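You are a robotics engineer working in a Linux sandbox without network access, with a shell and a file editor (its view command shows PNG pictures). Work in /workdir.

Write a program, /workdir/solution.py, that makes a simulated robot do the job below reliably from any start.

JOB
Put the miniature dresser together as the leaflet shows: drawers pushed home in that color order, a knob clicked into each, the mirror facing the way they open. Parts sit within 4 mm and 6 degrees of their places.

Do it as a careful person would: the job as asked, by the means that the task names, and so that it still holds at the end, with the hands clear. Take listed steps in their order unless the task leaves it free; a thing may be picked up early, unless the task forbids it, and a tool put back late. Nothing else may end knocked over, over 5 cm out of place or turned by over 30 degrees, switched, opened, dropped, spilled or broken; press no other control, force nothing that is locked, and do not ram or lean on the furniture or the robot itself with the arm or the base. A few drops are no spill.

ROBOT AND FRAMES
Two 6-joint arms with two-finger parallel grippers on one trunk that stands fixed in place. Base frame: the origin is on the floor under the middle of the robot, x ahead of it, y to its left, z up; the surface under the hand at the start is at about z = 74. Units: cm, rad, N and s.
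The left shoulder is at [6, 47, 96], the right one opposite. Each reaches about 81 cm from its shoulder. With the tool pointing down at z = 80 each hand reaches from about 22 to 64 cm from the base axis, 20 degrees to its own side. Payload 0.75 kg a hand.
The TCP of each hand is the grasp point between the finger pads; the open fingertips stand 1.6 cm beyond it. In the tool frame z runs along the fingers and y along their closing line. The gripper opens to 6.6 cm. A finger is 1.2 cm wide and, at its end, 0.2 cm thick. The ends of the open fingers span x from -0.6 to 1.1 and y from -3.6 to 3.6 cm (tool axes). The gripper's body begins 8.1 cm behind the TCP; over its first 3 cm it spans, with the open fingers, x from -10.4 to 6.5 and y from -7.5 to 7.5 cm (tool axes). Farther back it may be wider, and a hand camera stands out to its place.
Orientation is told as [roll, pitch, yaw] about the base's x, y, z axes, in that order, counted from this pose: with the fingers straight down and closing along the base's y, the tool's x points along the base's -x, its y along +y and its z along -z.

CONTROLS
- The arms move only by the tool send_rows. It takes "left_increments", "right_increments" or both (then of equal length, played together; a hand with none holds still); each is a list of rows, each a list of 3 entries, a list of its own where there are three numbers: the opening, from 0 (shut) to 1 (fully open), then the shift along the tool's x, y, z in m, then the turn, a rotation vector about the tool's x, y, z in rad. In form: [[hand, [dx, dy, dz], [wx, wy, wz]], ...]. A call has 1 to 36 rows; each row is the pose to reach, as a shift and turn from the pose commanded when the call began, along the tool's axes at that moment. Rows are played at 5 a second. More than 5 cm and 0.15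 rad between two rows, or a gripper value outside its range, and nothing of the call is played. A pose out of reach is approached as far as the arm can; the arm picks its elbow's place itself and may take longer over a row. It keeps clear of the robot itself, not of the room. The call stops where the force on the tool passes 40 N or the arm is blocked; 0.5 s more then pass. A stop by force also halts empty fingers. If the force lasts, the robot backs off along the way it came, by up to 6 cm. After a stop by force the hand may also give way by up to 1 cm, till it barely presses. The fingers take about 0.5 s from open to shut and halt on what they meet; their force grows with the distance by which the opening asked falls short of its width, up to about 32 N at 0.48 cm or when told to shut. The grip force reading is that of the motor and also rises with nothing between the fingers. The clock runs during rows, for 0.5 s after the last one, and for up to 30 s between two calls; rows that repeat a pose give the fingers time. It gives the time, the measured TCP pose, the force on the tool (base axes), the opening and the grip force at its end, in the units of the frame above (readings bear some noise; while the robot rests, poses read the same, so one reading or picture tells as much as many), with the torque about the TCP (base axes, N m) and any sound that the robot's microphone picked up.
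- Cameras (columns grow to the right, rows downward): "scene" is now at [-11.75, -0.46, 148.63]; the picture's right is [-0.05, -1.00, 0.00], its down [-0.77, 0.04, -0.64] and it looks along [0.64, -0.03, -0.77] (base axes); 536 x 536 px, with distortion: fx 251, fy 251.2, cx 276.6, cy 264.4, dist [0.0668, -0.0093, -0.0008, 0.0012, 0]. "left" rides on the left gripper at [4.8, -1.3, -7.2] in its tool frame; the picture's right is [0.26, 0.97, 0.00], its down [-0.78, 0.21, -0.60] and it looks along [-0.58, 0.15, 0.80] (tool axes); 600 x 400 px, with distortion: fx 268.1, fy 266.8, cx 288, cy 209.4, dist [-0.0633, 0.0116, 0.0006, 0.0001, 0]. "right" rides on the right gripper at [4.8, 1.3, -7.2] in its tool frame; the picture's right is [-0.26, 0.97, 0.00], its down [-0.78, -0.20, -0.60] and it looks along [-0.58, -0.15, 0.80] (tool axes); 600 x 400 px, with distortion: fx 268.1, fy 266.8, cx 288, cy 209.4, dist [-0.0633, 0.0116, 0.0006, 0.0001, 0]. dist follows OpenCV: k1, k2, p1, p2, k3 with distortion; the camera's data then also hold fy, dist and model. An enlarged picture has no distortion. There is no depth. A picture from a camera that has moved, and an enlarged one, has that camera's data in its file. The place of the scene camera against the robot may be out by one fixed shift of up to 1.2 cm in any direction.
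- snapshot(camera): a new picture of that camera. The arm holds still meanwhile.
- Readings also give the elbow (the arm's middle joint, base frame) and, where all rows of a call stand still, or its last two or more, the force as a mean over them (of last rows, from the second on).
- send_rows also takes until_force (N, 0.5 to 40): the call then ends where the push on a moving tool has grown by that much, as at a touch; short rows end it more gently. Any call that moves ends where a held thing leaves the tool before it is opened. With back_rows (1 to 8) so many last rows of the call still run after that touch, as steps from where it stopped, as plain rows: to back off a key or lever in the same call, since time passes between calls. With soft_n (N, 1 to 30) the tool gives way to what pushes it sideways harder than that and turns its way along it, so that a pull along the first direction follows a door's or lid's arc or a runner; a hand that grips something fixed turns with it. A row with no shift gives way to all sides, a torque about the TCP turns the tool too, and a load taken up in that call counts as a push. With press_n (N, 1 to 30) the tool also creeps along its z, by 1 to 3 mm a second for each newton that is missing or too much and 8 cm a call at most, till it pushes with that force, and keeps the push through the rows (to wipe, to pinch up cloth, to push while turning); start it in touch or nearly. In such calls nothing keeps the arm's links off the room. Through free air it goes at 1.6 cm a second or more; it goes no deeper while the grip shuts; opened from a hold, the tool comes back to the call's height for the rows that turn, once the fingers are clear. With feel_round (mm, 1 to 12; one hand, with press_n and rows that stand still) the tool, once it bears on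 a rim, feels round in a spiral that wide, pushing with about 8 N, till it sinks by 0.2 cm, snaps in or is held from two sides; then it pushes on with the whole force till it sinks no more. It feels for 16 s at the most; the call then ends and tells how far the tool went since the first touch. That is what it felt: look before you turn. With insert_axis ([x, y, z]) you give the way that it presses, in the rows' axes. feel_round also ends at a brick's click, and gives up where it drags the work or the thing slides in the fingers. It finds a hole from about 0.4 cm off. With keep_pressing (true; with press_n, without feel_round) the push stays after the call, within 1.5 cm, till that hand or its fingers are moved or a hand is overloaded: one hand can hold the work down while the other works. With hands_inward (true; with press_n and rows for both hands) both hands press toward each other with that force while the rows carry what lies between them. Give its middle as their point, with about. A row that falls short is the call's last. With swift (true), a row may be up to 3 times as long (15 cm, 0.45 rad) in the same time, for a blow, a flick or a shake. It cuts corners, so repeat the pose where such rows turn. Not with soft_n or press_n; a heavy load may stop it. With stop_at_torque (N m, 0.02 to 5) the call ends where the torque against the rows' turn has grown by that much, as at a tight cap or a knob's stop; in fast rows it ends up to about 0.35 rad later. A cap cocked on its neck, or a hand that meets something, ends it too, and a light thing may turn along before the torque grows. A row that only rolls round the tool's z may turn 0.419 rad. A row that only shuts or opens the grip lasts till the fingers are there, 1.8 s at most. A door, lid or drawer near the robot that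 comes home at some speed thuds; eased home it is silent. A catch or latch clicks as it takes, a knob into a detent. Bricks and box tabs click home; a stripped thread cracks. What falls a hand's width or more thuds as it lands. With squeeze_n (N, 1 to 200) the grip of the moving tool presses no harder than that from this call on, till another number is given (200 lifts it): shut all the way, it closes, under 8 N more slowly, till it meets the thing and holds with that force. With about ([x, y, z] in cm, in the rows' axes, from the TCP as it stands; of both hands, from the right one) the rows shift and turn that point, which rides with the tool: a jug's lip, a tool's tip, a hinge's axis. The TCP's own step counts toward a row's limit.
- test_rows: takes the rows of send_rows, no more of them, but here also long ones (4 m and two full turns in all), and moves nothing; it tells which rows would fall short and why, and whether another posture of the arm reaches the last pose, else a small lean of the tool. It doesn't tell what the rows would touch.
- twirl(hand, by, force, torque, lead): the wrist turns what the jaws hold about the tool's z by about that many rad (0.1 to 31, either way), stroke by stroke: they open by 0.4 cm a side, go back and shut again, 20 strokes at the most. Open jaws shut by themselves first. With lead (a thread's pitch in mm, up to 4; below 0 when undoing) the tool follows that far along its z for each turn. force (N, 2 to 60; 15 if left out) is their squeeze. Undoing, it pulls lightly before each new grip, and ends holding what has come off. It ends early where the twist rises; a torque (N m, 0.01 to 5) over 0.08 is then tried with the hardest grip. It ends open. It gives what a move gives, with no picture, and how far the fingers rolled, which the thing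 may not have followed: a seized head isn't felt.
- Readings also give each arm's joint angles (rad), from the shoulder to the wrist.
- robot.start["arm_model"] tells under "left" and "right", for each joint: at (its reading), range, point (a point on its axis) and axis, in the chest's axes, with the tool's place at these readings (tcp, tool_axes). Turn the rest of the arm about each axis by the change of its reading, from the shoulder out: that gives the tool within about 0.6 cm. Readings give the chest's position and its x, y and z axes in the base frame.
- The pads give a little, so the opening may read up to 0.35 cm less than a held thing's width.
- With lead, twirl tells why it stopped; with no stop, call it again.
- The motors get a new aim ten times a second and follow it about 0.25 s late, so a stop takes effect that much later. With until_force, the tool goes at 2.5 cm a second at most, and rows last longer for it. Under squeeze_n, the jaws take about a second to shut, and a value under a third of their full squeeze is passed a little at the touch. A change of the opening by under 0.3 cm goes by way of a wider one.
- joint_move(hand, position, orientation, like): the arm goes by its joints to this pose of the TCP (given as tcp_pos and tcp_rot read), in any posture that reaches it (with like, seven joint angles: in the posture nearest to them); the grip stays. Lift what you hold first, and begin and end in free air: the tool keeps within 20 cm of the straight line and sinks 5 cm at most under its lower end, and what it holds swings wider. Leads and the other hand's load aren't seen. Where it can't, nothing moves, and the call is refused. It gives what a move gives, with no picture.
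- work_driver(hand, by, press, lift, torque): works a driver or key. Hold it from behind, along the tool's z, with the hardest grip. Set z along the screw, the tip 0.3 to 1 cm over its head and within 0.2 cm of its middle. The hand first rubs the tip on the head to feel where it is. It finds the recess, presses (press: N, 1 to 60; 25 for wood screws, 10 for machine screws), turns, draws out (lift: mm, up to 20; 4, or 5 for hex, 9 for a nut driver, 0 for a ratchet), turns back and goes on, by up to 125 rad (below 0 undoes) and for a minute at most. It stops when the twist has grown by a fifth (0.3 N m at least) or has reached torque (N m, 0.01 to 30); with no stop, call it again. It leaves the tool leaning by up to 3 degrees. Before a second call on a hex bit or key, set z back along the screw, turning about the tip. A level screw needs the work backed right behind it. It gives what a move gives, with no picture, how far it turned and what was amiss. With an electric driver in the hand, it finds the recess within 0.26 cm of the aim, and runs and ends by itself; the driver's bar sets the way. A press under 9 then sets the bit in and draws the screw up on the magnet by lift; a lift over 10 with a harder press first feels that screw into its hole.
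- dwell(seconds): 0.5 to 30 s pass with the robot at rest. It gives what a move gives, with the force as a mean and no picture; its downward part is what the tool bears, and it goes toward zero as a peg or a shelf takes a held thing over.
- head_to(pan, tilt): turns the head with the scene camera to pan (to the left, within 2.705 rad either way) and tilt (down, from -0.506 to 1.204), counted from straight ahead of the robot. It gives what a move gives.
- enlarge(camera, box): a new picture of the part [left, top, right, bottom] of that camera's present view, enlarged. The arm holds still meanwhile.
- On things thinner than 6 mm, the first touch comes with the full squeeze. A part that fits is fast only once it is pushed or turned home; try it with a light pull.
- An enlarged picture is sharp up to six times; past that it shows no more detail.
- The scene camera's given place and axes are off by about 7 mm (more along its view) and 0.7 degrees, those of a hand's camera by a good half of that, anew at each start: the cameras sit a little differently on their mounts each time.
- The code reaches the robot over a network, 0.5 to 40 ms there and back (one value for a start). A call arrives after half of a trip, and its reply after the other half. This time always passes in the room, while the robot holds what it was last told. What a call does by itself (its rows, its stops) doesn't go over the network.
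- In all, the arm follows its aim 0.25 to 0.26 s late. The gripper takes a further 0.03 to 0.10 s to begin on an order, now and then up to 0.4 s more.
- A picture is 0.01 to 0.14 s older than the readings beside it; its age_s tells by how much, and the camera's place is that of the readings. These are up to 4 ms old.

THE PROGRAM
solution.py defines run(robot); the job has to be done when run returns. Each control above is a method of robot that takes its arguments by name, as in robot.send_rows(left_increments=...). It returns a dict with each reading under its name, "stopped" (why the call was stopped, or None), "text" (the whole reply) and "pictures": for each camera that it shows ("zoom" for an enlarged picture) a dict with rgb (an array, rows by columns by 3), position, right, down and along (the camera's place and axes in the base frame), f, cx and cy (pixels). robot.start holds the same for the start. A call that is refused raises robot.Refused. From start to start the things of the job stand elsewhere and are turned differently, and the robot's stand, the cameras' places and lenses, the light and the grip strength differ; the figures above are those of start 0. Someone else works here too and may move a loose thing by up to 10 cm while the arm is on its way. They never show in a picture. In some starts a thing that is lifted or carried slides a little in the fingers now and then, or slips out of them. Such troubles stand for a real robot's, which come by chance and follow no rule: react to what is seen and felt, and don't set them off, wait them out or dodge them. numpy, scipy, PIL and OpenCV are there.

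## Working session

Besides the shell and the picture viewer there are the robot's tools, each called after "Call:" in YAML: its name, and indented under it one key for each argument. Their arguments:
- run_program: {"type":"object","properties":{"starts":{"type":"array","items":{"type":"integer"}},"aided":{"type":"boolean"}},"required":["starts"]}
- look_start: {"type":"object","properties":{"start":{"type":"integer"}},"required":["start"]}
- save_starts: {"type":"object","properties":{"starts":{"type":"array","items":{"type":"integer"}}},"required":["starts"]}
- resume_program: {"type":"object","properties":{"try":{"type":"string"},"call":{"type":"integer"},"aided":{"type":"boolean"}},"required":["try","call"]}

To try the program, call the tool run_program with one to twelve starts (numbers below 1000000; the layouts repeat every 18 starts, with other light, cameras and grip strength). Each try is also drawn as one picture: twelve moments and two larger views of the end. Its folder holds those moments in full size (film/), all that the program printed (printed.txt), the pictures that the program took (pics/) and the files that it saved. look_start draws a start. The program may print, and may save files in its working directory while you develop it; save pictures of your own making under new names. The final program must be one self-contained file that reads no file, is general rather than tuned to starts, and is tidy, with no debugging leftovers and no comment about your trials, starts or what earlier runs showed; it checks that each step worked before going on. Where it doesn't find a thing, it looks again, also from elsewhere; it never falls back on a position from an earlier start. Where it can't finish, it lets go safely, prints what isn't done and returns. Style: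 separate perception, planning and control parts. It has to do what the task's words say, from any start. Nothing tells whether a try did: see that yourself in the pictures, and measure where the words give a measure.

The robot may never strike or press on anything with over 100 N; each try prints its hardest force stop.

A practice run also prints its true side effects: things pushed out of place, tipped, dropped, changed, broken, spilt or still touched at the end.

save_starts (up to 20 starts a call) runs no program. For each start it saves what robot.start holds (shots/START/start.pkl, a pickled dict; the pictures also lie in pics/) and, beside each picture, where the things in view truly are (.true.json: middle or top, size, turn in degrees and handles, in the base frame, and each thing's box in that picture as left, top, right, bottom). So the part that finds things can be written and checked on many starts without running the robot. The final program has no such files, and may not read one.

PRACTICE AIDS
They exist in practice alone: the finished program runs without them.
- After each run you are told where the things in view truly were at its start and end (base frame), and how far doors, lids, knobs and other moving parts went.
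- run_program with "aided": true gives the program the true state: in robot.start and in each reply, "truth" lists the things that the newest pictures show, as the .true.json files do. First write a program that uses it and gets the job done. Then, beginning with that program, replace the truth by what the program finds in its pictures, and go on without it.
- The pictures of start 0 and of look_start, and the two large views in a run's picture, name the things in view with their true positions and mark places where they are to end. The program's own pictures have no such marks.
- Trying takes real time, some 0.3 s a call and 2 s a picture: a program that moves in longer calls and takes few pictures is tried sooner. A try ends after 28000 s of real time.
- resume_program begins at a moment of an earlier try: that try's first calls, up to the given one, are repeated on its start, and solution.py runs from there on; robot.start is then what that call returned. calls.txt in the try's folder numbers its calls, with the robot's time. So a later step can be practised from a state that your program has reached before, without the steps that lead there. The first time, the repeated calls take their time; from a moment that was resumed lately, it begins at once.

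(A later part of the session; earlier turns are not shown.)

```bash
cd /workdir && cat src/c_vision.py; cat dev/ld.py; cat dev/t115.py
```

```text
# ======================================================================================
# Perception: fitting shapes to pictures
# ======================================================================================

class Frame:
    """A node in the tree of poses. It may carry a shape, and may be uncertain."""

    def __init__(self, local, parent=None, shape=None, name=None):
        self.local, self.parent, self.shape = np.array(local, float), parent, shape
        self.name = name or (shape.name if shape else "")

    @property
    def world(self):
        return self.local if self.parent is None else self.parent.world @ self.local

    def put(self, world):
        self.local = trued(world if self.parent is None else inverse(self.parent.world) @ world)

    def attach(self, parent):
        world = self.world
        self.parent = parent
        self.put(world)

    def under(self, other):
        return self is other or (self.parent is not None and self.parent.under(other))

    @property
    def middle(self):
        return apply(self.world, self.shape.centre) if self.shape else self.world[:3, 3]


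class Obstacles:
    """The boxes of some bodies, for measuring distances (which are cut off at FAR)."""

    FAR = 8.0

    def __init__(self, bodies):
        worlds = np.array([body.world for body in bodies for _ in body.shape.boxes]).reshape(-1, 4, 4)
        boxes = np.array([box for body in bodies for box in body.shape.boxes]).reshape(-1, 2, 3)
        self.axes, self.halves = worlds[:, :3, :3], (boxes[:, 1] - boxes[:, 0]) / 2
        self.centres = worlds[:, :3, 3] + np.einsum("bij,bj->bi", self.axes, boxes.mean(1))
        self.spans = np.einsum("bij,bj->bi", np.abs(self.axes), self.halves) + self.FAR

    def distance(self, points):
        flat = points.reshape(-1, 3)
        nearest, low, high = np.full(len(flat), self.FAR), flat.min(0), flat.max(0)
        for k in np.flatnonzero(((self.centres + self.spans > low) & (self.centres - self.spans < high)).all(1)):
            x, y, z = np.abs(self.axes[k].T @ (flat - self.centres[k]).T) - self.halves[k][:, None]
            outside = np.sqrt(np.maximum(x, 0) ** 2 + np.maximum(y, 0) ** 2 + np.maximum(z, 0) ** 2)
            nearest = np.minimum(nearest, outside + np.minimum(np.maximum(np.maximum(x, y), z), 0))
        return nearest.reshape(points.shape[:-1])


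class Freedom:
    """How far a frame may be off: standard deviations along and about given axes (cm, degrees), or a covariance.

    The jumps are larger steps, in the same terms, that the frame may have made all at once.
    """

    def __init__(self, node, shifts=0.0, turns=0.0, axes=None, pivot=None, covariance=None, jumps=()):
        self.node, self.prior, self.jumps = node, node.local.copy(), jumps
        axes = np.eye(3) if axes is None else axes[:3, :3]
        self.basis = inverse(node.world) @ pose(axes, node.middle if pivot is None else pivot)
        if covariance is None:
            self.root = np.diag(np.r_[np.broadcast_to(shifts, 3), np.radians(np.broadcast_to(turns, 3))])
        else:
            self.root = np.linalg.cholesky(covariance)
        self.value = np.zeros(6)

    def stepped(self, step):
        return trued(self.prior @ self.basis @ pose(turn(step[3:]), step[:3]) @ inverse(self.basis))

    def widened(self, factor, jump=None):
        """A wider freedom, about the same pose or about where a jump leads."""
        wider = copy.copy(self)
        wider.root = factor * self.root
        if jump is not None:
            wider.prior = self.stepped(np.r_[jump[:3], np.radians(jump[3:])])
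        wider.set(np.zeros(6))
        return wider

    def set(self, value):
        self.value = value
        self.node.local = self.stepped(self.root @ value)

    def motion(self, points):
        """How points riding on the frame move with each of the six values: (n, 6, 3)."""
        here = self.node.world @ self.basis
        axes = (here[:3, :3] @ turn(-self.root[3:] @ self.value)).T
        out = np.empty((len(points), 6, 3))
        out[:, :3] = axes
        out[:, 3:] = np.cross(axes[None], (points - here[:3, 3])[:, None])
        return self.root.T @ out


class View:
    """A picture without distortion, and the camera frame that it was taken from."""

    def __init__(self, picture, camera, palette=None):
        self.camera, self.palette = camera, palette
        self.f, self.centre = float(picture["f"]), np.array([picture["cx"], picture["cy"]], float) - 0.5
        rgb = np.asarray(picture["rgb"])
        self.size = np.array(rgb.shape[1::-1])
        if picture.get("dist") is not None:
            lens = np.array([[self.f, 0, self.centre[0]], [0, picture.get("fy", self.f), self.centre[1]], [0, 0, 1]])
            ideal = lens.copy()
            ideal[1, 1] = self.f
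            maps = cv2.initUndistortRectifyMap(lens, np.asarray(picture["dist"], float), None, ideal, rgb.shape[1::-1], cv2.CV_32FC1)
            rgb = cv2.remap(rgb, *maps, cv2.INTER_LINEAR, borderMode=cv2.BORDER_REPLICATE)
        self.image = cv2.GaussianBlur(rgb.astype(np.float32), (0, 0), 0.7)
        self.maps = {}

    def project(self, points):
        local = apply(inverse(self.camera.world), points)
        depth = np.maximum(local[..., 2], 0.5)
        return local[..., :2] / depth[..., None] * self.f + self.centre, local[..., 2]

    def rays(self, pixels):
        pixels = np.atleast_2d(pixels)
        return unit(np.c_[(pixels - self.centre) / self.f, np.ones(len(pixels))]) @ self.camera.world[:3, :3].T

    def on_level(self, pixels, height):
        eye, rays = self.camera.world[:3, 3], self.rays(pixels)
        return eye + rays * ((height - eye[2]) / np.minimum(rays[:, 2], -1e-3))[:, None]

    def inside(self, pixels, margin=3):
        return ((pixels > margin) & (pixels < self.size - 1 - margin)).all(-1)

    def sample(self, pixels):
        flat = np.asarray(pixels, np.float32).reshape(len(pixels), -1, 2)
        out = cv2.remap(self.image, flat, None, cv2.INTER_LINEAR, borderMode=cv2.BORDER_REPLICATE)
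        return out.reshape(np.shape(pixels)[:-1] + (3,))

    def small(self, stride):
        if stride not in self.maps:
            width, height = self.size // stride
            self.maps[stride] = cv2.resize(self.image[:height * stride, :width * stride], (width, height), interpolation=cv2.INTER_AREA)
        return self.maps[stride]

    def edge_map(self, stride, bearing):
        """Coarse map of the edges whose normal points along one of eight bearings."""
        if (stride, "edge", 0) not in self.maps:
            image = self.small(stride)
            level = cv2.blur(image.mean(2), (3, 3))[..., None] + 12
            layers = np.dstack([image / 1.0, unit(image + 6).astype(np.float32)])
            gain = np.dstack([1 / level] * 3 + [np.full_like(level, 2.0)] * 3)
            gx, gy = (np.dstack([cv2.Sobel(layers[..., k:k + 3], cv2.CV_32F, a, b) for k in (0, 3)]) * gain / 4 for a, b in ((1, 0), (0, 1)))
            xx, yy, xy = (gx * gx).sum(2), (gy * gy).sum(2), (gx * gy).sum(2)
            size = np.sqrt(xx + yy)
            strength = size ** 2 / (size ** 2 + 0.25 ** 2)
            for k in range(8):
                angle = k * np.pi / 4
                aligned = ((xx - yy) * math.cos(angle) + 2 * xy * math.sin(angle)) / (xx + yy + 1e-9)
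                self.maps[stride, "edge", k] = cv2.GaussianBlur(strength * np.maximum(aligned, 0) ** 2, (0, 0), 0.7)
        return self.maps[stride, "edge", bearing]

    def material_map(self, stride, material):
        if (stride, material) not in self.maps:
            self.maps[stride, material] = self.palette.likeness(self.small(stride), material).astype(np.float32)
        return self.maps[stride, material]


def cast(eye, rays, bodies):
    """First hit of each ray: distance, index of the body (-1 for none), material and surface normal."""
    count = len(rays)
    distance, owner = np.full(count, 1e4), np.full(count, -1)
    material, normal = np.zeros(count, int), np.zeros((count, 3))

    def near(start, ways, centre, radius):
        to_centre = centre - start
        along = ways @ to_centre
        return np.flatnonzero((to_centre @ to_centre - along * along < radius * radius) & (along > -radius))

    for index, body in enumerate(bodies):
        world, shape = body.world, body.shape
        chosen = near(eye, rays, apply(world, shape.centre), shape.radius)
        if not len(chosen):
            continue
        start, ways = (eye - world[:3, 3]) @ world[:3, :3], rays[chosen] @ world[:3, :3]
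        for piece in shape.pieces:
            some = near(start, ways, piece.centre, piece.radius)
            if not len(some):
                continue
            slope = ways[some] @ piece.normals.T
            crossing = (piece.offsets - piece.normals @ start) / np.where(slope == 0, 1e-12, slope)
            entries = np.where(slope < 0, crossing, -1e9)
            face, entry = entries.argmax(1), entries.max(1)
            hit = (entry < np.where(slope >= 0, crossing, 1e9).min(1)) & (entry > 0) & (entry < distance[chosen[some]])
            ids = chosen[some[hit]]
            distance[ids], owner[ids], material[ids] = entry[hit], index, piece.material
            normal[ids] = piece.normals[face[hit]] @ world[:3, :3].T
    return distance, owner, material, normal


def lit(colours):
    """How much can be told from pixels of these colours: little where they are nearly black."""
    return np.clip((colours.max(-1) - 12) / 16, 0.2, 1)


class Outline:
    """The edges of one body that a view should show, as short strokes with the materials on their sides."""

    def __init__(self, view, body, scenery, budget=220, margin=4):
        self.view, self.body = view, body
        world, eye = body.world, view.camera.world[:3, 3]
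        start, end, normal_a, normal_b, smooth = body.shape.edges
        to_eye = apply(inverse(world), eye) - start
        front_a, front_b = (to_eye * normal_a).sum(1) > 0, (to_eye * normal_b).sum(1) > 0
        ids = np.flatnonzero(np.where(smooth, front_a != front_b, front_a | front_b))
        (a, depth_a), (b, depth_b) = view.project(apply(world, start[ids])), view.project(apply(world, end[ids]))
        length = np.minimum(np.linalg.norm(b - a, axis=1), 2000) * (np.minimum(depth_a, depth_b) > 1)
        spacing = float(np.clip(length.sum() / (3 * budget), 7, 22))
        counts = np.where(length > 1, np.ceil(length / spacing), 0).astype(int)
        edge = np.repeat(np.arange(len(ids)), counts)
        share = (np.arange(len(edge)) - np.repeat(np.cumsum(counts) - counts, counts) + 0.5) / counts[edge]
        self.edge, self.share = ids[edge], share
        self.points = start[self.edge] + share[:, None] * (end - start)[self.edge]
        self.pixels = view.project(apply(world, self.points))[0]
        self.across = unit((b - a)[edge][:, ::-1] * (1, -1))
        self.length = (length / np.maximum(counts, 1))[edge]
        self.weight = np.minimum(self.length / 8, 1)
        self.sides = np.zeros((len(edge), 2), int)
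        self.own = np.zeros((len(edge), 2), bool)
        self.keep(view.inside(self.pixels, margin))
        if len(self.edge):
            self.sort_out([body] + [other for other in scenery if other is not body], eye)

    def keep(self, mask):
        for name in ("edge", "share", "points", "pixels", "across", "length", "weight", "sides", "own"):
            setattr(self, name, getattr(self, name)[mask])

    def sort_out(self, bodies, eye):
        """Drop hidden strokes and those with the same surface on both sides."""
        count = len(self.edge)
        pixels = np.vstack([self.pixels, self.pixels - 1.5 * self.across, self.pixels + 1.5 * self.across])
        rays = self.view.rays(pixels)
        distance, owner, material, normal = (np.reshape(v, (3, count) + v.shape[1:]) for v in cast(eye, rays, bodies))
        spots = eye + rays.reshape(3, count, 3) * distance[..., None]
        reach = np.linalg.norm(apply(self.body.world, self.points) - eye, axis=1)
        step = np.abs(((spots[2] - spots[1]) * normal[1]).sum(1))
        contrast = np.select([material[1] != material[2], (normal[1] * normal[2]).sum(1) < 0.88, step > 0.2], [1.0, 0.6, 0.4], 0.0)
        self.weight, self.sides, self.own = self.weight * contrast, material[1:].T, owner[1:].T == 0
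        robot_sides = int(self.body.shape.paints == (ROBOT,))
        self.keep((distance[0] > reach - 0.06) & self.own.any(1) & (contrast > 0) & ((self.sides == ROBOT).sum(1) == robot_sides))

    def measure(self, reach):
        """Find the edges in the picture within reach (pixels) across each stroke."""
        steps = np.arange(-reach - 4, reach + 5)
        along = self.across[:, ::-1] * (1, -1) * np.minimum(self.length, 14)[:, None]
        grid = (self.pixels[:, None, None] + along[:, None, None] * np.linspace(-0.4, 0.4, 5)[None, :, None, None]
                + self.across[:, None, None] * steps[None, None, :, None])
        profile = self.view.sample(grid).mean(1)
        slope = profile[:, 2:] - profile[:, :-2]
        size = np.linalg.norm(slope, axis=2)
        left, middle, right = size[:, 2:-4], size[:, 3:-3], size[:, 4:-2]
        before, after = profile[:, 2:-6], profile[:, 6:-2]
        level = (before + after).mean(2) / 2 + 12
        self.lit = lit(profile[:, reach:reach + 9].max(1))
        tint = np.linalg.norm(unit(before + 6) - unit(after + 6), axis=2)
        contrast = middle / level + 1.5 * tint
        strength = np.where((middle >= left) & (middle > right) & (middle > 1.5), contrast / (contrast + 0.15), 0)
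        if self.view.palette is not None:
            for side, colours in enumerate((before, after)):
                likeness = self.view.palette.likeness(colours, self.sides[:, side, None], 2.5)
                floor = np.where(self.own[:, side], 0.15, 0.5)[:, None]
                strength = strength * (floor + (1 - floor) * likeness)
        best = np.argsort(-strength, axis=1)[:, :max(3, min(10, reach // 2))]
        rows = np.arange(len(best))[:, None]
        bend = np.minimum((left - 2 * middle + right)[rows, best], -1e-6)
        self.found = best - reach + np.clip(0.5 * (left - right)[rows, best] / bend, -0.5, 0.5)
        self.strength = strength[rows, best]

    def flow(self, freedoms):
        """Pixel motion of each stroke with each value of the freedoms: (n, 6 per freedom, 2)."""
        points, camera = apply(self.body.world, self.points), self.view.camera.world
        local = apply(inverse(camera), points)
        out = np.zeros((len(points), 6 * len(freedoms), 2))
        for k, freedom in enumerate(freedoms):
            sign = int(self.body.under(freedom.node)) - int(self.view.camera.under(freedom.node))
            if sign:
                motion = freedom.motion(points) @ camera[:3, :3] * sign
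                out[:, 6 * k:6 * k + 6] = (motion[..., :2] - motion[..., 2:] * (local[:, :2] / local[:, 2:])[:, None]) \
                    * (self.view.f / local[:, 2])[:, None, None]
        return out


def sweep(outlines, reach, stride, count=1):
    """The best pixel shifts, within reach, of outlines in one view: a list of (score, shift)."""
    view, span = outlines[0].view, int(reach / stride) + 1
    total, weight_sum = np.zeros((2 * span + 1, 2 * span + 1), np.float32), 0.0
    padded = {}

    def window(key, pixel):
        if key not in padded:
            layer = view.edge_map(stride, key[1]) if isinstance(key, tuple) else view.material_map(stride, key)
            padded[key] = np.pad(layer, span + 8, constant_values=0.2)
        column, row = (np.floor((pixel + 0.5) / stride).astype(int) + 8)
        return padded[key][row:row + 2 * span + 1, column:column + 2 * span + 1]

    for o in outlines:
        bearings = np.rint(np.arctan2(o.across[:, 1], o.across[:, 0]) * 8 / np.pi).astype(int) % 8
        for pixel, across, weight, sides, own, bearing in zip(o.pixels, o.across, o.weight, o.sides, o.own, bearings):
            layer = window(("edge", bearing), pixel)
            if view.palette is not None:
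                for material, mine, way in zip(sides, own, (-1, 1)):
                    offset = across * way * (1 + 0.8 * stride)
                    if mine and material != HOLE:
                        layer = layer + 0.5 * window(material, pixel + offset) / own.sum()
                        if sides[0] != sides[1]:
                            layer = layer - 0.3 * window(material, pixel - offset) / own.sum()
            total += weight * layer
            weight_sum += weight
    total /= weight_sum
    rows, columns = np.nonzero(total == cv2.dilate(total, np.ones((5, 5), np.uint8)))
    shifts = (np.c_[columns, rows] - span) * stride
    scores = total[rows, columns] - 0.06 * (shifts ** 2).sum(1) / reach ** 2
    return [(float(scores[k]), shifts[k]) for k in np.argsort(-scores)[:count]]


class Fit:
    """Moves the free frames till the outlines of the given bodies lie on the edges in the views."""

    def __init__(self, views, bodies, freedoms, scenery):
        self.views, self.bodies, self.freedoms, self.scenery = views, bodies, freedoms, scenery
        self.outlines, self.covariance = [], np.eye(6 * len(freedoms))

    @property
    def values(self):
        return np.concatenate([freedom.value for freedom in self.freedoms])

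    def set(self, values):
        for freedom, value in zip(self.freedoms, values.reshape(-1, 6)):
            freedom.set(value)

    def linearise(self, reach, redraw=True):
        if redraw:
            outlines = (Outline(view, body, self.scenery) for view in self.views for body in self.bodies)
            self.outlines = [outline for outline in outlines if len(outline.edge) > 3]
        for outline in self.outlines:
            outline.pixels = outline.view.project(apply(outline.body.world, outline.points))[0]
            outline.measure(reach)
        if not self.outlines:
            return False
        self.slopes = np.vstack([np.einsum("ndk,nk->nd", o.flow(self.freedoms), o.across) for o in self.outlines])
        self.found, self.strength, self.weight = (np.concatenate([getattr(o, name) for o in self.outlines])
                                                  for name in ("found", "strength", "weight"))
        return True

    def support(self, steps, blur):
        """How well each edge found suits its stroke after each of these steps: (steps, strokes, edges)."""
        miss = self.found - (steps @ self.slopes.T)[..., None]
        return self.strength * np.exp(-0.5 * np.minimum((miss / blur) ** 2, 50)), miss

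    def climb(self, steps, blurs):
        """Expectation and maximisation from each starting step, with ever sharper matching."""
        start = self.values
        for blur in blurs:
            support, miss = self.support(steps, blur)
            support = support ** 2
            total = support.sum(2)
            pull = (support * miss).sum(2) / (total + 1e-9)
            weight = 0.3 * self.weight * total / (total + 0.04) / blur ** 2
            information = np.einsum("hn,ni,nj->hij", weight, self.slopes, self.slopes, optimize=True) + np.eye(len(start))
            steps = steps + np.linalg.solve(information, ((weight * pull) @ self.slopes - start - steps)[..., None])[..., 0]
        scores = self.support(steps, blurs[-1])[0].max(2) @ self.weight - 0.5 * ((start + steps) ** 2).sum(1)
        best = scores.argmax()
        self.covariance, self.score = np.linalg.inv(information[best]), scores[best]
        return steps[best]

    def search(self, reach, random, tries=1500):
        """One round that tries many steps of up to about reach pixels."""
        if not self.linearise(reach):
            return
        grip = (self.slopes.T * self.weight) @ self.slopes / self.weight.sum()
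        spread = np.linalg.inv(np.eye(len(grip)) + grip * (4.0 / reach) ** 2)
        steps = random.standard_normal((tries, len(grip))) @ np.linalg.cholesky(spread).T * random.uniform(0.2, 1.3, (tries, 1))
        blur, grid = max(1.5, reach / 7), np.arange(-reach - 1, reach + 2)
        table = (self.strength[:, None] * np.exp(-0.5 * ((self.found[:, None] - grid[:, None]) / blur) ** 2)).max(2)
        table[:, [0, -1]] = 0
        cells = np.clip(np.rint(steps @ self.slopes.T).astype(int) + reach + 1, 0, len(grid) - 1)
        scores = table[np.arange(len(table)), cells] @ self.weight - 0.5 * ((self.values + steps) ** 2).sum(1)
        starts = np.vstack([0 * steps[:1], steps[np.argsort(-scores)[:9]]])
        self.set(self.values + self.climb(starts, np.geomspace(blur * 1.3, 1.1, 7)))

    def polish(self, redraw=True):
        if self.linearise(4, redraw):
            self.set(self.values + self.climb(np.zeros((1, 6 * len(self.freedoms))), (1.5, 1.2, 1.0, 0.8, 0.8)))
        return self

    def slide(self, outlines, pixel_shift):
        """Take the likeliest step that moves these outlines by so many pixels."""
        flow = np.concatenate([o.flow(self.freedoms) for o in outlines])
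        grip = np.einsum("nik,njk->ij", flow, flow) / len(flow) / 4
        pull = flow.mean(0) @ pixel_shift / 4
        self.set(self.values + np.linalg.solve(grip + np.eye(len(grip)), pull))

    def locate(self, view, reach, stride=3, count=3, reaches=(14, 7)):
        """Sweep one view for the bodies, fit from each likely place and keep the best fit."""
        outlines = [o for o in (Outline(view, body, self.scenery, 120) for body in self.bodies) if len(o.edge) > 3]
        start, best = self.values, None
        peaks = sweep(outlines, reach, stride, count) if outlines else []
        for score, pixel_shift in peaks:
            if score > 0.75 * peaks[0][0]:
                self.set(start)
                self.slide(outlines, pixel_shift)
                quality = self.run(reaches).match()[0] - 0.003 * (self.values ** 2).sum()
                if best is None or quality > best[0]:
                    best = (quality, self.values, self.outlines, self.covariance)
        if best is not None:
            self.set(best[1])
            self.outlines, self.covariance = best[2:]
        return self

    def solve(self):
        """Fit with as wide a search as the freedoms call for."""
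        if self.linearise(4):
            spread = np.percentile(np.linalg.norm(self.slopes, axis=1), 75)
            reach = int(np.clip(2.5 * spread, 5, 26))
            if spread > 12:
                self.locate(self.views[0], 3 * spread, int(np.clip(spread / 5, 3, 8)), 4, (26, 12, 6))
            else:
                self.run((reach, reach // 2) if reach > 9 else (reach,))
        return self

    def restart(self, count, reaches):
        """Fit from several starting points that the freedoms allow, and keep the best fit."""
        random, results = np.random.default_rng(0), []
        for k in range(count):
            self.set(random.standard_normal(len(self.values)) * (k > 0))
            results.append((self.run(reaches).match()[0] - 0.003 * (self.values ** 2).sum(), self.values))
        self.set(max(results, key=lambda result: result[0])[1])
        return self.run(())

    def run(self, reaches=(16, 8)):
        random = np.random.default_rng(0)
        for reach in reaches:
            self.search(reach, random)
        return self.polish()

    def match(self, body=None, view=None):
        """The share of the expected edges that are seen in place, and how many strokes were looked for."""
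        seen = total = 0.0
        for o in self.outlines:
            if body in (None, o.body) and view in (None, o.view):
                miss = o.found - ((o.view.project(apply(o.body.world, o.points))[0] - o.pixels) * o.across).sum(1)[:, None]
                seen += (np.minimum(o.strength / 0.5, 1) * np.exp(-0.5 * (miss / 1.2) ** 2)).max(1) @ (o.weight * o.lit)
                total += o.weight @ o.lit
        return seen / max(total, 1e-6), total
# offline: loads all of src + tail; helpers to load logged looks/surveys/checkpoints
import glob,sys,json,os
for _f in sorted(glob.glob('/workdir/src/*.py'))+['/workdir/dev/tail.py']:
    _s=open(_f).read()
    if _f.endswith('tail.py'): _s=_s[:_s.index('def wrap_method')]
    exec(compile(_s,_f,'exec'))
print=_print
def rd(r): return sorted(glob.glob('/workdir/runs/'+r+'*'))[0]
def ck(r,k): return loads(pickle.load(open(f'{rd(r)}/c{k:02d}.pk','rb'))[1])
class Replay:
    def __init__(s,pics): s.pics=[dict(p,rgb=cv2.imdecode(p['rgb'],1)) for p in pics]
    def snapshot(s,camera): return {'pictures':{camera:s.pics.pop(0)}}
    def enlarge(s,camera,box): return {'pictures':{'zoom':s.pics.pop(0)}}
def lk(r,n):
    "-> job, arm, freedoms, args, kwargs, truth; job.worker.eyes.look(arm,freedoms,*args,**kwargs) replays it"
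    global _ROBOT
    b,pics,truth=pickle.load(open(f'{rd(r)}/l{n:04d}.pk','rb')); _ROBOT=Replay(pics); return (*loads(b),truth)
def sv(r,n):
    "-> job, view, truth"
    b,pics,truth=pickle.load(open(f'{rd(r)}/s{n:04d}.pk','rb')); job=loads(b); E=job.worker.eyes
    return job,View(Replay(pics).pics[0],E.camera,E.palette),truth
def sheet(ims,cols,out='/workdir/v/a.png',sc=1):
    H=max(i.shape[0] for i in ims); W=max(i.shape[1] for i in ims)
    ims=[cv2.copyMakeBorder(i,0,H-i.shape[0],0,W-i.shape[1],0) for i in ims]
    while len(ims)%cols: ims.append(np.zeros((H,W,3),np.uint8))
    im=np.vstack([np.hstack(ims[i:i+cols]) for i in range(0,len(ims),cols)])
    cv2.imwrite(out,cv2.resize(im,None,fx=sc,fy=sc,interpolation=cv2.INTER_AREA))
TOPPED=CARCASS
Scene.cluttered=np.zeros(Scene.CELLS.shape[:2],bool); Scene.clutter=[]
_pf=Arm.palette_for
def _pf2(s,p):
    if not hasattr(s,'palettes'): s.palettes=[s.palette] if getattr(s,'palette',None) else []
    return _pf(s,p)
Arm.palette_for=_pf2; Arm.failed_grips=[]
exec(open('/workdir/dev/ld.py').read())
import re
cases=[]
for r in ('031_start49','031_start64','031_start65','031_start68','031_start69','030_start58','031_start73','030_start46'):
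    T=open(rd(r)+'/trace.txt').read(); T=T[T.index('fit the mirror'):]
    cases.append((r,int(re.search(r'#(\d+) look.*mirror q.*carcass',T).group(1))))
def shape(g=0.0,mat=GLASS,t=0.355,tabw=1.5,tabm=COPPER,gr=(2.29,2.83),fw=2.0,ft=2.0,fr=(2.9,3.47)):
    c=(0,4.63)
    glass=prism(ellipse(*gr,c,32),1,-t-g,-t,mat,round_sides=True) if g else mark(ellipse(*gr,c,32),1,-t,-1,mat)
    return Shape("mirror",[prism(ellipse(*fr,c,32),1,-t,t,COPPER),glass,block((-fw,fw),(-t,t),(TAB,ft),COPPER),block((-tabw,tabw),(-0.2,0.2),(0,TAB),tabm)],stances=[(-Y,360),(Y,360)],usual=2)
data=[]
for r,n in cases:
    job,arm,fr,a,k,truth=lk(r,n); E=job.worker.eyes
    data.append((job,arm,fr,[E.hand_view(arm,None),E.close_up(a[0])]))
def test(**k):
    S=shape(**k); out=[]
    for job,arm,fr,views in data:
        m=job.scene.mirror; m.shape=S; E=job.worker.eyes
        hand=Freedom(arm.hand,covariance=arm.model.covariance(arm.q),pivot=arm.tool[:3,3])
        fit=Fit(views,job.scene.anchors(),[hand,*fr],E.scenery()).solve()
        out.append([fit.match(m,v)[0] for v in views]+[quality(fit,m)]); fit.set(0*fit.values)
    out=np.array(out); print(k,'hand',out[:,0].round(2),'scene %.2f'%out[:,1].mean(),'q',out[:,2].round(2),flush=True)
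for k in eval(sys.argv[1]): test(**k)
```

```bash
cd /workdir && cat dev/tail.py; cat dev/build.py; cat dev/dry.py
```

```text
# ================= DEV TAIL =================
import sys, pickle, io, time, base64, traceback, zlib
np.set_printoptions(precision=2, suppress=True, linewidth=170)
_G = globals()
_print = print
def print(*a, **k):
    with open('trace.txt', 'a') as f: _print(*a, file=f)
    if not str(a[0]).startswith('  ') and not (str(a[0]).startswith('== ') and DEV.get('quiet') and not str(a[0]).startswith('== end')): _print(*a)
def _ids():
    d = {}
    for k, v in _G.items():
        if isinstance(v, Shape) or (isinstance(v, type) and v.__module__ == Shape.__module__): d[id(v)] = k
    for i, v in enumerate(DRAWERS): d[id(v)] = 'DRAWERS[%d]' % i
    for i, v in FINGERS.items(): d[id(v)] = 'FINGERS[%d]' % i
    return d
def dumps(obj, pictures=False):
    ids = _ids()
    class P(pickle.Pickler):
        def persistent_id(self, o):
            if isinstance(o, Proxy): return '_ROBOT'
            if not pictures and isinstance(o, np.ndarray) and o.ndim == 3 and o.dtype == np.uint8 and o.shape[0] > 100: return 'np.zeros(%s,np.uint8)' % (o.shape,)
            if isinstance(o, View): return 'None'
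            return ids.get(id(o))
    f = io.BytesIO(); P(f).dump(obj); return zlib.compress(f.getvalue(), 1)
def loads(b):
    class U(pickle.Unpickler):
        def persistent_load(self, k): return eval(k, _G)
    return U(io.BytesIO(zlib.decompress(b))).load()
_ROBOT = None

class Proxy:
    def __init__(s, robot, n=0):
        s.robot, s.n, s.start, s.Refused, s.t, s.truth, s.pics, s.log = robot, n, robot.start, robot.Refused, 0, None, 0, []
    def __getattr__(s, name):
        def call(**k):
            r = getattr(s.robot, name)(**k); s.n += 1; s.t = r.get('t', s.t); s.last = r
            if r.get('truth'): s.truth = r['truth']
            s.log.append((s.n, name, k, {a: b for a, b in r.items() if a not in ('pictures', 'arm_model')}))
            if any('out of reach' in a for a in r): print('   #%d REACH' % s.n, [b for a, b in r.items() if 'out of reach' in a])
            if r.get('stopped'): print('   #%d STOP %s' % (s.n, r['stopped']))
            for l in r.get('text', '').split('\n'):
                if l and name not in ('enlarge', 'snapshot') and not l.startswith(('t:', 'left', 'right', 'chest', 'head', 'stopped', 'truth', 'stops so far')): print('   #%d TEXT' % s.n, l[:200])
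            return r
        return call
def draw(view, bodies, scenery, sc=1, gain=1.3):
    im = cv2.resize(np.clip(view.image[..., ::-1] * gain, 0, 255).astype(np.uint8), None, fx=sc, fy=sc, interpolation=cv2.INTER_CUBIC)
    for b in bodies:
        o = Outline(view, b, scenery)
        if not len(o.edge): continue
        o.measure(4); q = (np.minimum(o.strength / .5, 1) * np.exp(-.5 * (o.found / 1.2) ** 2)).max(1)
        for p, n, l, g in zip(o.pixels, o.across, o.length, q):
            t = n[::-1] * (1, -1) * l * .3; f = lambda v: tuple(int(x) for x in ((v + .5) * sc - .5) * 16)
            cv2.line(im, f(p - t), f(p + t), (0, 255, 0) if g > .45 else (255, 0, 255), 1, cv2.LINE_AA, 4)
    return im
def where(b):
    w = b.world
    return '%s %s z%s x%s' % (b.name, b.middle.round(1), w[:3, 2].round(2), w[:3, 0].round(2))
def wrap_method(cls, name, before=None, after=None):
    f = getattr(cls, name)
    def g(self, *a, **k):
        c = before(self, *a, **k) if before else None
        r = f(self, *a, **k)
        if after: after(self, r, c, *a, **k)
        return r
    setattr(cls, name, g)
_RAW = []
def _view_after(self, r, c, picture, *a, **k): _RAW.append(picture)
wrap_method(View, '__init__', None, _view_after)
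def _look_before(self, arm, freedoms=(), *a, **k):
    _RAW.clear(); return dumps((_JOB, arm, freedoms, a, k)), arm.tool.copy(), time.time(), [f.node.world for f in freedoms]
def _look_after(self, fit, c, arm, freedoms=(), *a, **k):
    n = _ROBOT.n; d = difference(arm.tool, c[1])
    s = '   #%d look %s %s hand %.2f %.1f' % (n, arm.side[0], 'FAIL' if fit is None else ' '.join('%.2f/%d' % fit.match(view=v) for v in fit.views), norm(d[:3]), np.degrees(norm(d[3:])))
    for f, w in zip(freedoms, c[3]):
        g = gap(f.node.local, f.prior); s += ' | %s q%.2f %.2f %.1f' % (f.node.name, (quality(fit, *self.scene.family(f.node)) or -1) if fit and f.node.shape else 0, g[0], np.degrees(g[1]))
    print(s, ' %.1fs' % (time.time() - c[2]), 'WIDE' * bool(fit and freedoms and fit.freedoms[1].root[0, 0] > 1.1 * freedoms[0].root[0, 0]))
    raw = list(_RAW)
    open('l%04d.pk' % n, 'wb').write(pickle.dumps((c[0], [dict(p, rgb=cv2.imencode('.jpg', np.asarray(p['rgb']), [1, 97])[1]) for p in raw], _ROBOT.truth)))
    views = fit.views if fit else [View(p, cam) for p, cam in zip(raw, (arm.camera, self.camera))]
    ims = [draw(v, self.scene.anchors(), self.scenery()) for v in views]
    cv2.imwrite('l%04d.jpg' % n, np.hstack([cv2.resize(i, (i.shape[1] * 400 // i.shape[0], 400), interpolation=cv2.INTER_AREA) for i in ims]))
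wrap_method(Eyes, 'look', _look_before, _look_after)
_PANO = []
wrap_method(Eyes, 'panorama', None, lambda self, r, c: _PANO.append(r))
def _survey_before(self): _RAW.clear(); return dumps(_JOB), {b: b.world for b in self.scene.known}, time.time()
def _survey_after(self, r, c):
    n, S = _ROBOT.n, self.scene; v = _PANO.pop()
    open('s%04d.pk' % n, 'wb').write(pickle.dumps((c[0], [dict(p, rgb=cv2.imencode('.jpg', np.asarray(p['rgb']), [1, 97])[1]) for p in _RAW], _ROBOT.truth)))
    cv2.imwrite('s%04d.jpg' % n, draw(v, S.anchors(), self.scenery()))
    print('   #%d survey missing %s moved %s %.1fs' % (n, [p.name for p in S.parts if p not in S.known],
          [(p.name, round(norm(p.world[:3, 3] - c[1][p][:3, 3]), 1)) for p in S.loose() if p in c[1] and norm(p.world[:3, 3] - c[1][p][:3, 3]) > .4], time.time() - c[2]))
wrap_method(Eyes, 'survey', _survey_before, _survey_after)
def _plan_after(self, m, c, part, *a, **k):
    t = m.start @ m.grip.tool; e = m.end @ m.grip.tool
    print('   plan %s %s last=%s from %s along %s to %s along %s cam %s %.1fs' % (part.name, m.arm.side, m.last, t[:3, 3].round(0), t[:3, 2], e[:3, 3].round(0), e[:3, 2], e[:3, 0], time.time() - c))
wrap_method(Worker, 'plan', lambda *a, **k: time.time(), _plan_after)
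wrap_method(Eyes, 'find_fingers', None, lambda self, r, c, arm: print('   #%d mount %s %s' % (_ROBOT.n, r, difference(arm.camera.local, arm.mount)[:3])))
def _front_after(self, r, c, view, robot):
    print('   #%d front %s' % (_ROBOT.n, ['%s %.2f' % (p.name, b[1, 3] - p.local[1, 3]) for p, b in self.bays.items() if p.under(self.carcass) and not self.home(p)]))
    cv2.imwrite('f%04d.jpg' % _ROBOT.n, draw(view, self.family(self.carcass), self.known + robot))
wrap_method(Scene, 'check_front', None, _front_after)
wrap_method(Arm, 'set_fingers', None, lambda self, r, c, *a, **k: print('   #%d fingers %s -> %.2f' % (_ROBOT.n, a, self.width)))
def _off(seat, part): return seat.offset(part) * [1, 1, 1, 57, 57, 57]
def _true(name): return [(t['centre'], t['yaw'], t['tilt']) for t in _ROBOT.truth or () if name in t['name']]
wrap_method(Worker, 'sight_seat', None, lambda self, r, c, arm, seat, *a, **k: print('        seen', _off(seat, arm.held)))
for _m in ('guide',):
    wrap_method(Worker, _m, None, lambda self, r, c, arm, seat, *a, _m=_m, **k: print('   #%d %s' % (_ROBOT.n, _m), _off(seat, arm.held), arm.reply[arm.side + '_ft_force'], 'w%.2f' % arm.width))
def _confirm_after(self, r, c, part):
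    print('   #%d confirm %.2f -> %.2f %s' % (_ROBOT.n, sys._getframe(2).f_locals['score'], r, where(part)))
    cv2.imwrite('k%04d.jpg' % _ROBOT.n, draw(View(_RAW[-1], self.view.camera), [part], self.scenery + [part]))
wrap_method(Search, 'confirm', None, _confirm_after)
wrap_method(Scene, 'remember', None, lambda self, r, c, part: print('   #%d found %s' % (_ROBOT.n, where(part))))
_SERVO = []
wrap_method(Arm, 'play', lambda self, aims, **k: (self.q.copy(), self.aim.copy()), lambda self, r, c, aims, **k: _SERVO.append((_ROBOT.n, self.side, c[0], c[1], np.array(aims), self.q.copy(), self.servos.load, r, self.reply[self.side + '_ft_force'])))
_FAILS = []
def checkpoint(job, index):
    open('c%02d.pk' % index, 'wb').write(pickle.dumps((_ROBOT.n, dumps(job))))
    pickle.dump((_SERVO, _ROBOT.log), open('log.pkl', 'wb'))
def run(robot):
    global _ROBOT, _JOB
    if DEV.get('state'):
        n, blob = pickle.loads(base64.b64decode(DEV['state'])); _ROBOT = Proxy(robot, n); _JOB = loads(blob)
    else:
        _ROBOT = Proxy(robot); _JOB = Job(_ROBOT)
    t0 = time.time()
    try:
        if 'experiment' in _G: return experiment(_JOB)
        attempt = Job.attempt
        def logged(job, name, step):
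            i = [n for n, _, _ in job.steps()].index(name)
            if i >= DEV.get('stop', 99) or time.time() - t0 > DEV.get('limit', 4200): raise KeyboardInterrupt
            if not job.worker.setbacks: checkpoint(job, i)
            else: checkpoint(job, 50 + len(_FAILS)); _FAILS.append(i)
            print('== %d %s  #%d t=%.0f real=%.0f%s' % (i, name, _ROBOT.n, _ROBOT.t, time.time() - t0, ' c%d' % (49 + len(_FAILS)) if job.worker.setbacks else ''))
            attempt(job, name, step)
        Job.attempt = logged
        _JOB.run()
    except KeyboardInterrupt:
        pass
    except Exception:
        print(traceback.format_exc(limit=-4)[-900:])
    finally:
        checkpoint(_JOB, 99); print('== end #%d t=%.0f real=%.0f' % (_ROBOT.n, _ROBOT.t, time.time() - t0))
# usage: build.py final | build.py [stop=N] [from=RUN:STEP] [exp=file]
import sys,glob,base64,pickle
src=''.join(open(f).read() for f in sorted(glob.glob('/workdir/src/*.py')))
if sys.argv[1:]!=['final']:
    o=dict(a.split('=') for a in sys.argv[1:]); DEV={'quiet':1}
    if 'stop' in o: DEV['stop']=int(o['stop'])
    if 'from' in o:
        r,k=o['from'].split(':'); d=glob.glob('/workdir/runs/'+r+'*')[0]; b=open(f'{d}/c{int(k):02d}.pk','rb').read()
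        DEV.update(state=base64.b64encode(b).decode(),first=int(o.get('first',k))); print('resume',d.split('/')[-1],'call',pickle.loads(b)[0])
    src+=open('/workdir/dev/tail.py').read()+'DEV = %r\n'%DEV
    if 'exp' in o: src+=open(o['exp']).read()
compile(src,'solution.py','exec'); open('/workdir/solution.py','w').write(src)
# dry run of the real Job on true layouts with a perfect robot and no cameras
exec(open('/workdir/dev/off.py').read())
LOG=[]
def play(self,aims,**k):
    rows,aims=self.rows(aims); self.q=aims[-1].copy(); self.aim=self.q.copy(); Arm.nrows+=len(rows)
    bad=~np.isfinite(strain(self.model,np.array(aims)))
    if bad.any(): LOG.append('!strain(%s)'%sys._getframe(3).f_code.co_name)
    if self.opening>0 or self.grip is None: self.width=self.opening
    if self.held is not None and self.held.shape is KNOB and self.held.world[2,3]>79 and sys._getframe(4).f_code.co_name=='click_in': self.snaps+=1
    self.place_frames()
Arm.nrows=0; Arm.play=play; Servos.lag=lambda s,q,w:np.zeros(6); Servos.learn=lambda *a:None; Arm.synchronise=lambda s:None
def fingers(self,o,squeeze=200):
    self.opening=o; self.width=sys._getframe(1).f_locals['grip'].width if o==0 else o; self.place_frames()
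Arm.set_fingers=fingers
Eyes.look=lambda *a,**k:True; Eyes.survey=lambda s:None; Eyes.search_by_hand=lambda *a:None; Eyes.face_bench=lambda s:None
Worker.get_ready=lambda s:setattr(s.eyes,"camera",Frame(shift(-11,0,148))); Worker.calibrate=lambda s,a:None
sd=Worker.sight_drawer
def sight_drawer(s,arm,d,seat,spread):
    if spread==.4: d.local=seat.frame.local
    return seat.offset(d)[2]
Worker.sight_drawer=sight_drawer
pl=Worker.plan
Worker.sight=lambda *a,**k:None
def GK(g): return {3.8:'',4.0:'s',4.1:'p',.4:'w%.1f'%apply(g.tool,PINCH)[2]}.get(g.width,'?')
def plan(s,part,*a,**k):
    t=time.time(); m=pl(s,part,*a,**k); dt=time.time()-t
    LOG.append(part.name[:2]+m.arm.side[0].upper()+(GK(m.grip) if part.shape in DRAWERS else '[%.1f,%.1f]'%tuple(apply(m.grip.tool,PINCH)[1:]) if part.shape is CARCASS else 'E'*(m.grip.width==2.76))+('' if m.last else '*')+('(%.0fs)'%dt if dt>8 else '')); return m
Worker.plan=plan
def dry(n,prep=None):
    job=make(n); job.robot.Refused=KeyError; S=job.scene; LOG.clear(); t=time.time(); Arm.nrows=0
    for k in S.knobs:
        if k not in S.known: k.put(holder_places(S.holder)[S.knobs.index(k)]); S.known.append(k)
    if prep: prep(job)
    job.MOST_SETBACKS=1; job.run()
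    print(n,'site',job.site.x,job.site.y,' '.join(LOG),'rows',Arm.nrows,'%.0fs'%(time.time()-t),flush=True)
    return job
if __name__=='__main__':
    for n in map(int,sys.argv[1:]): dry(n)
```

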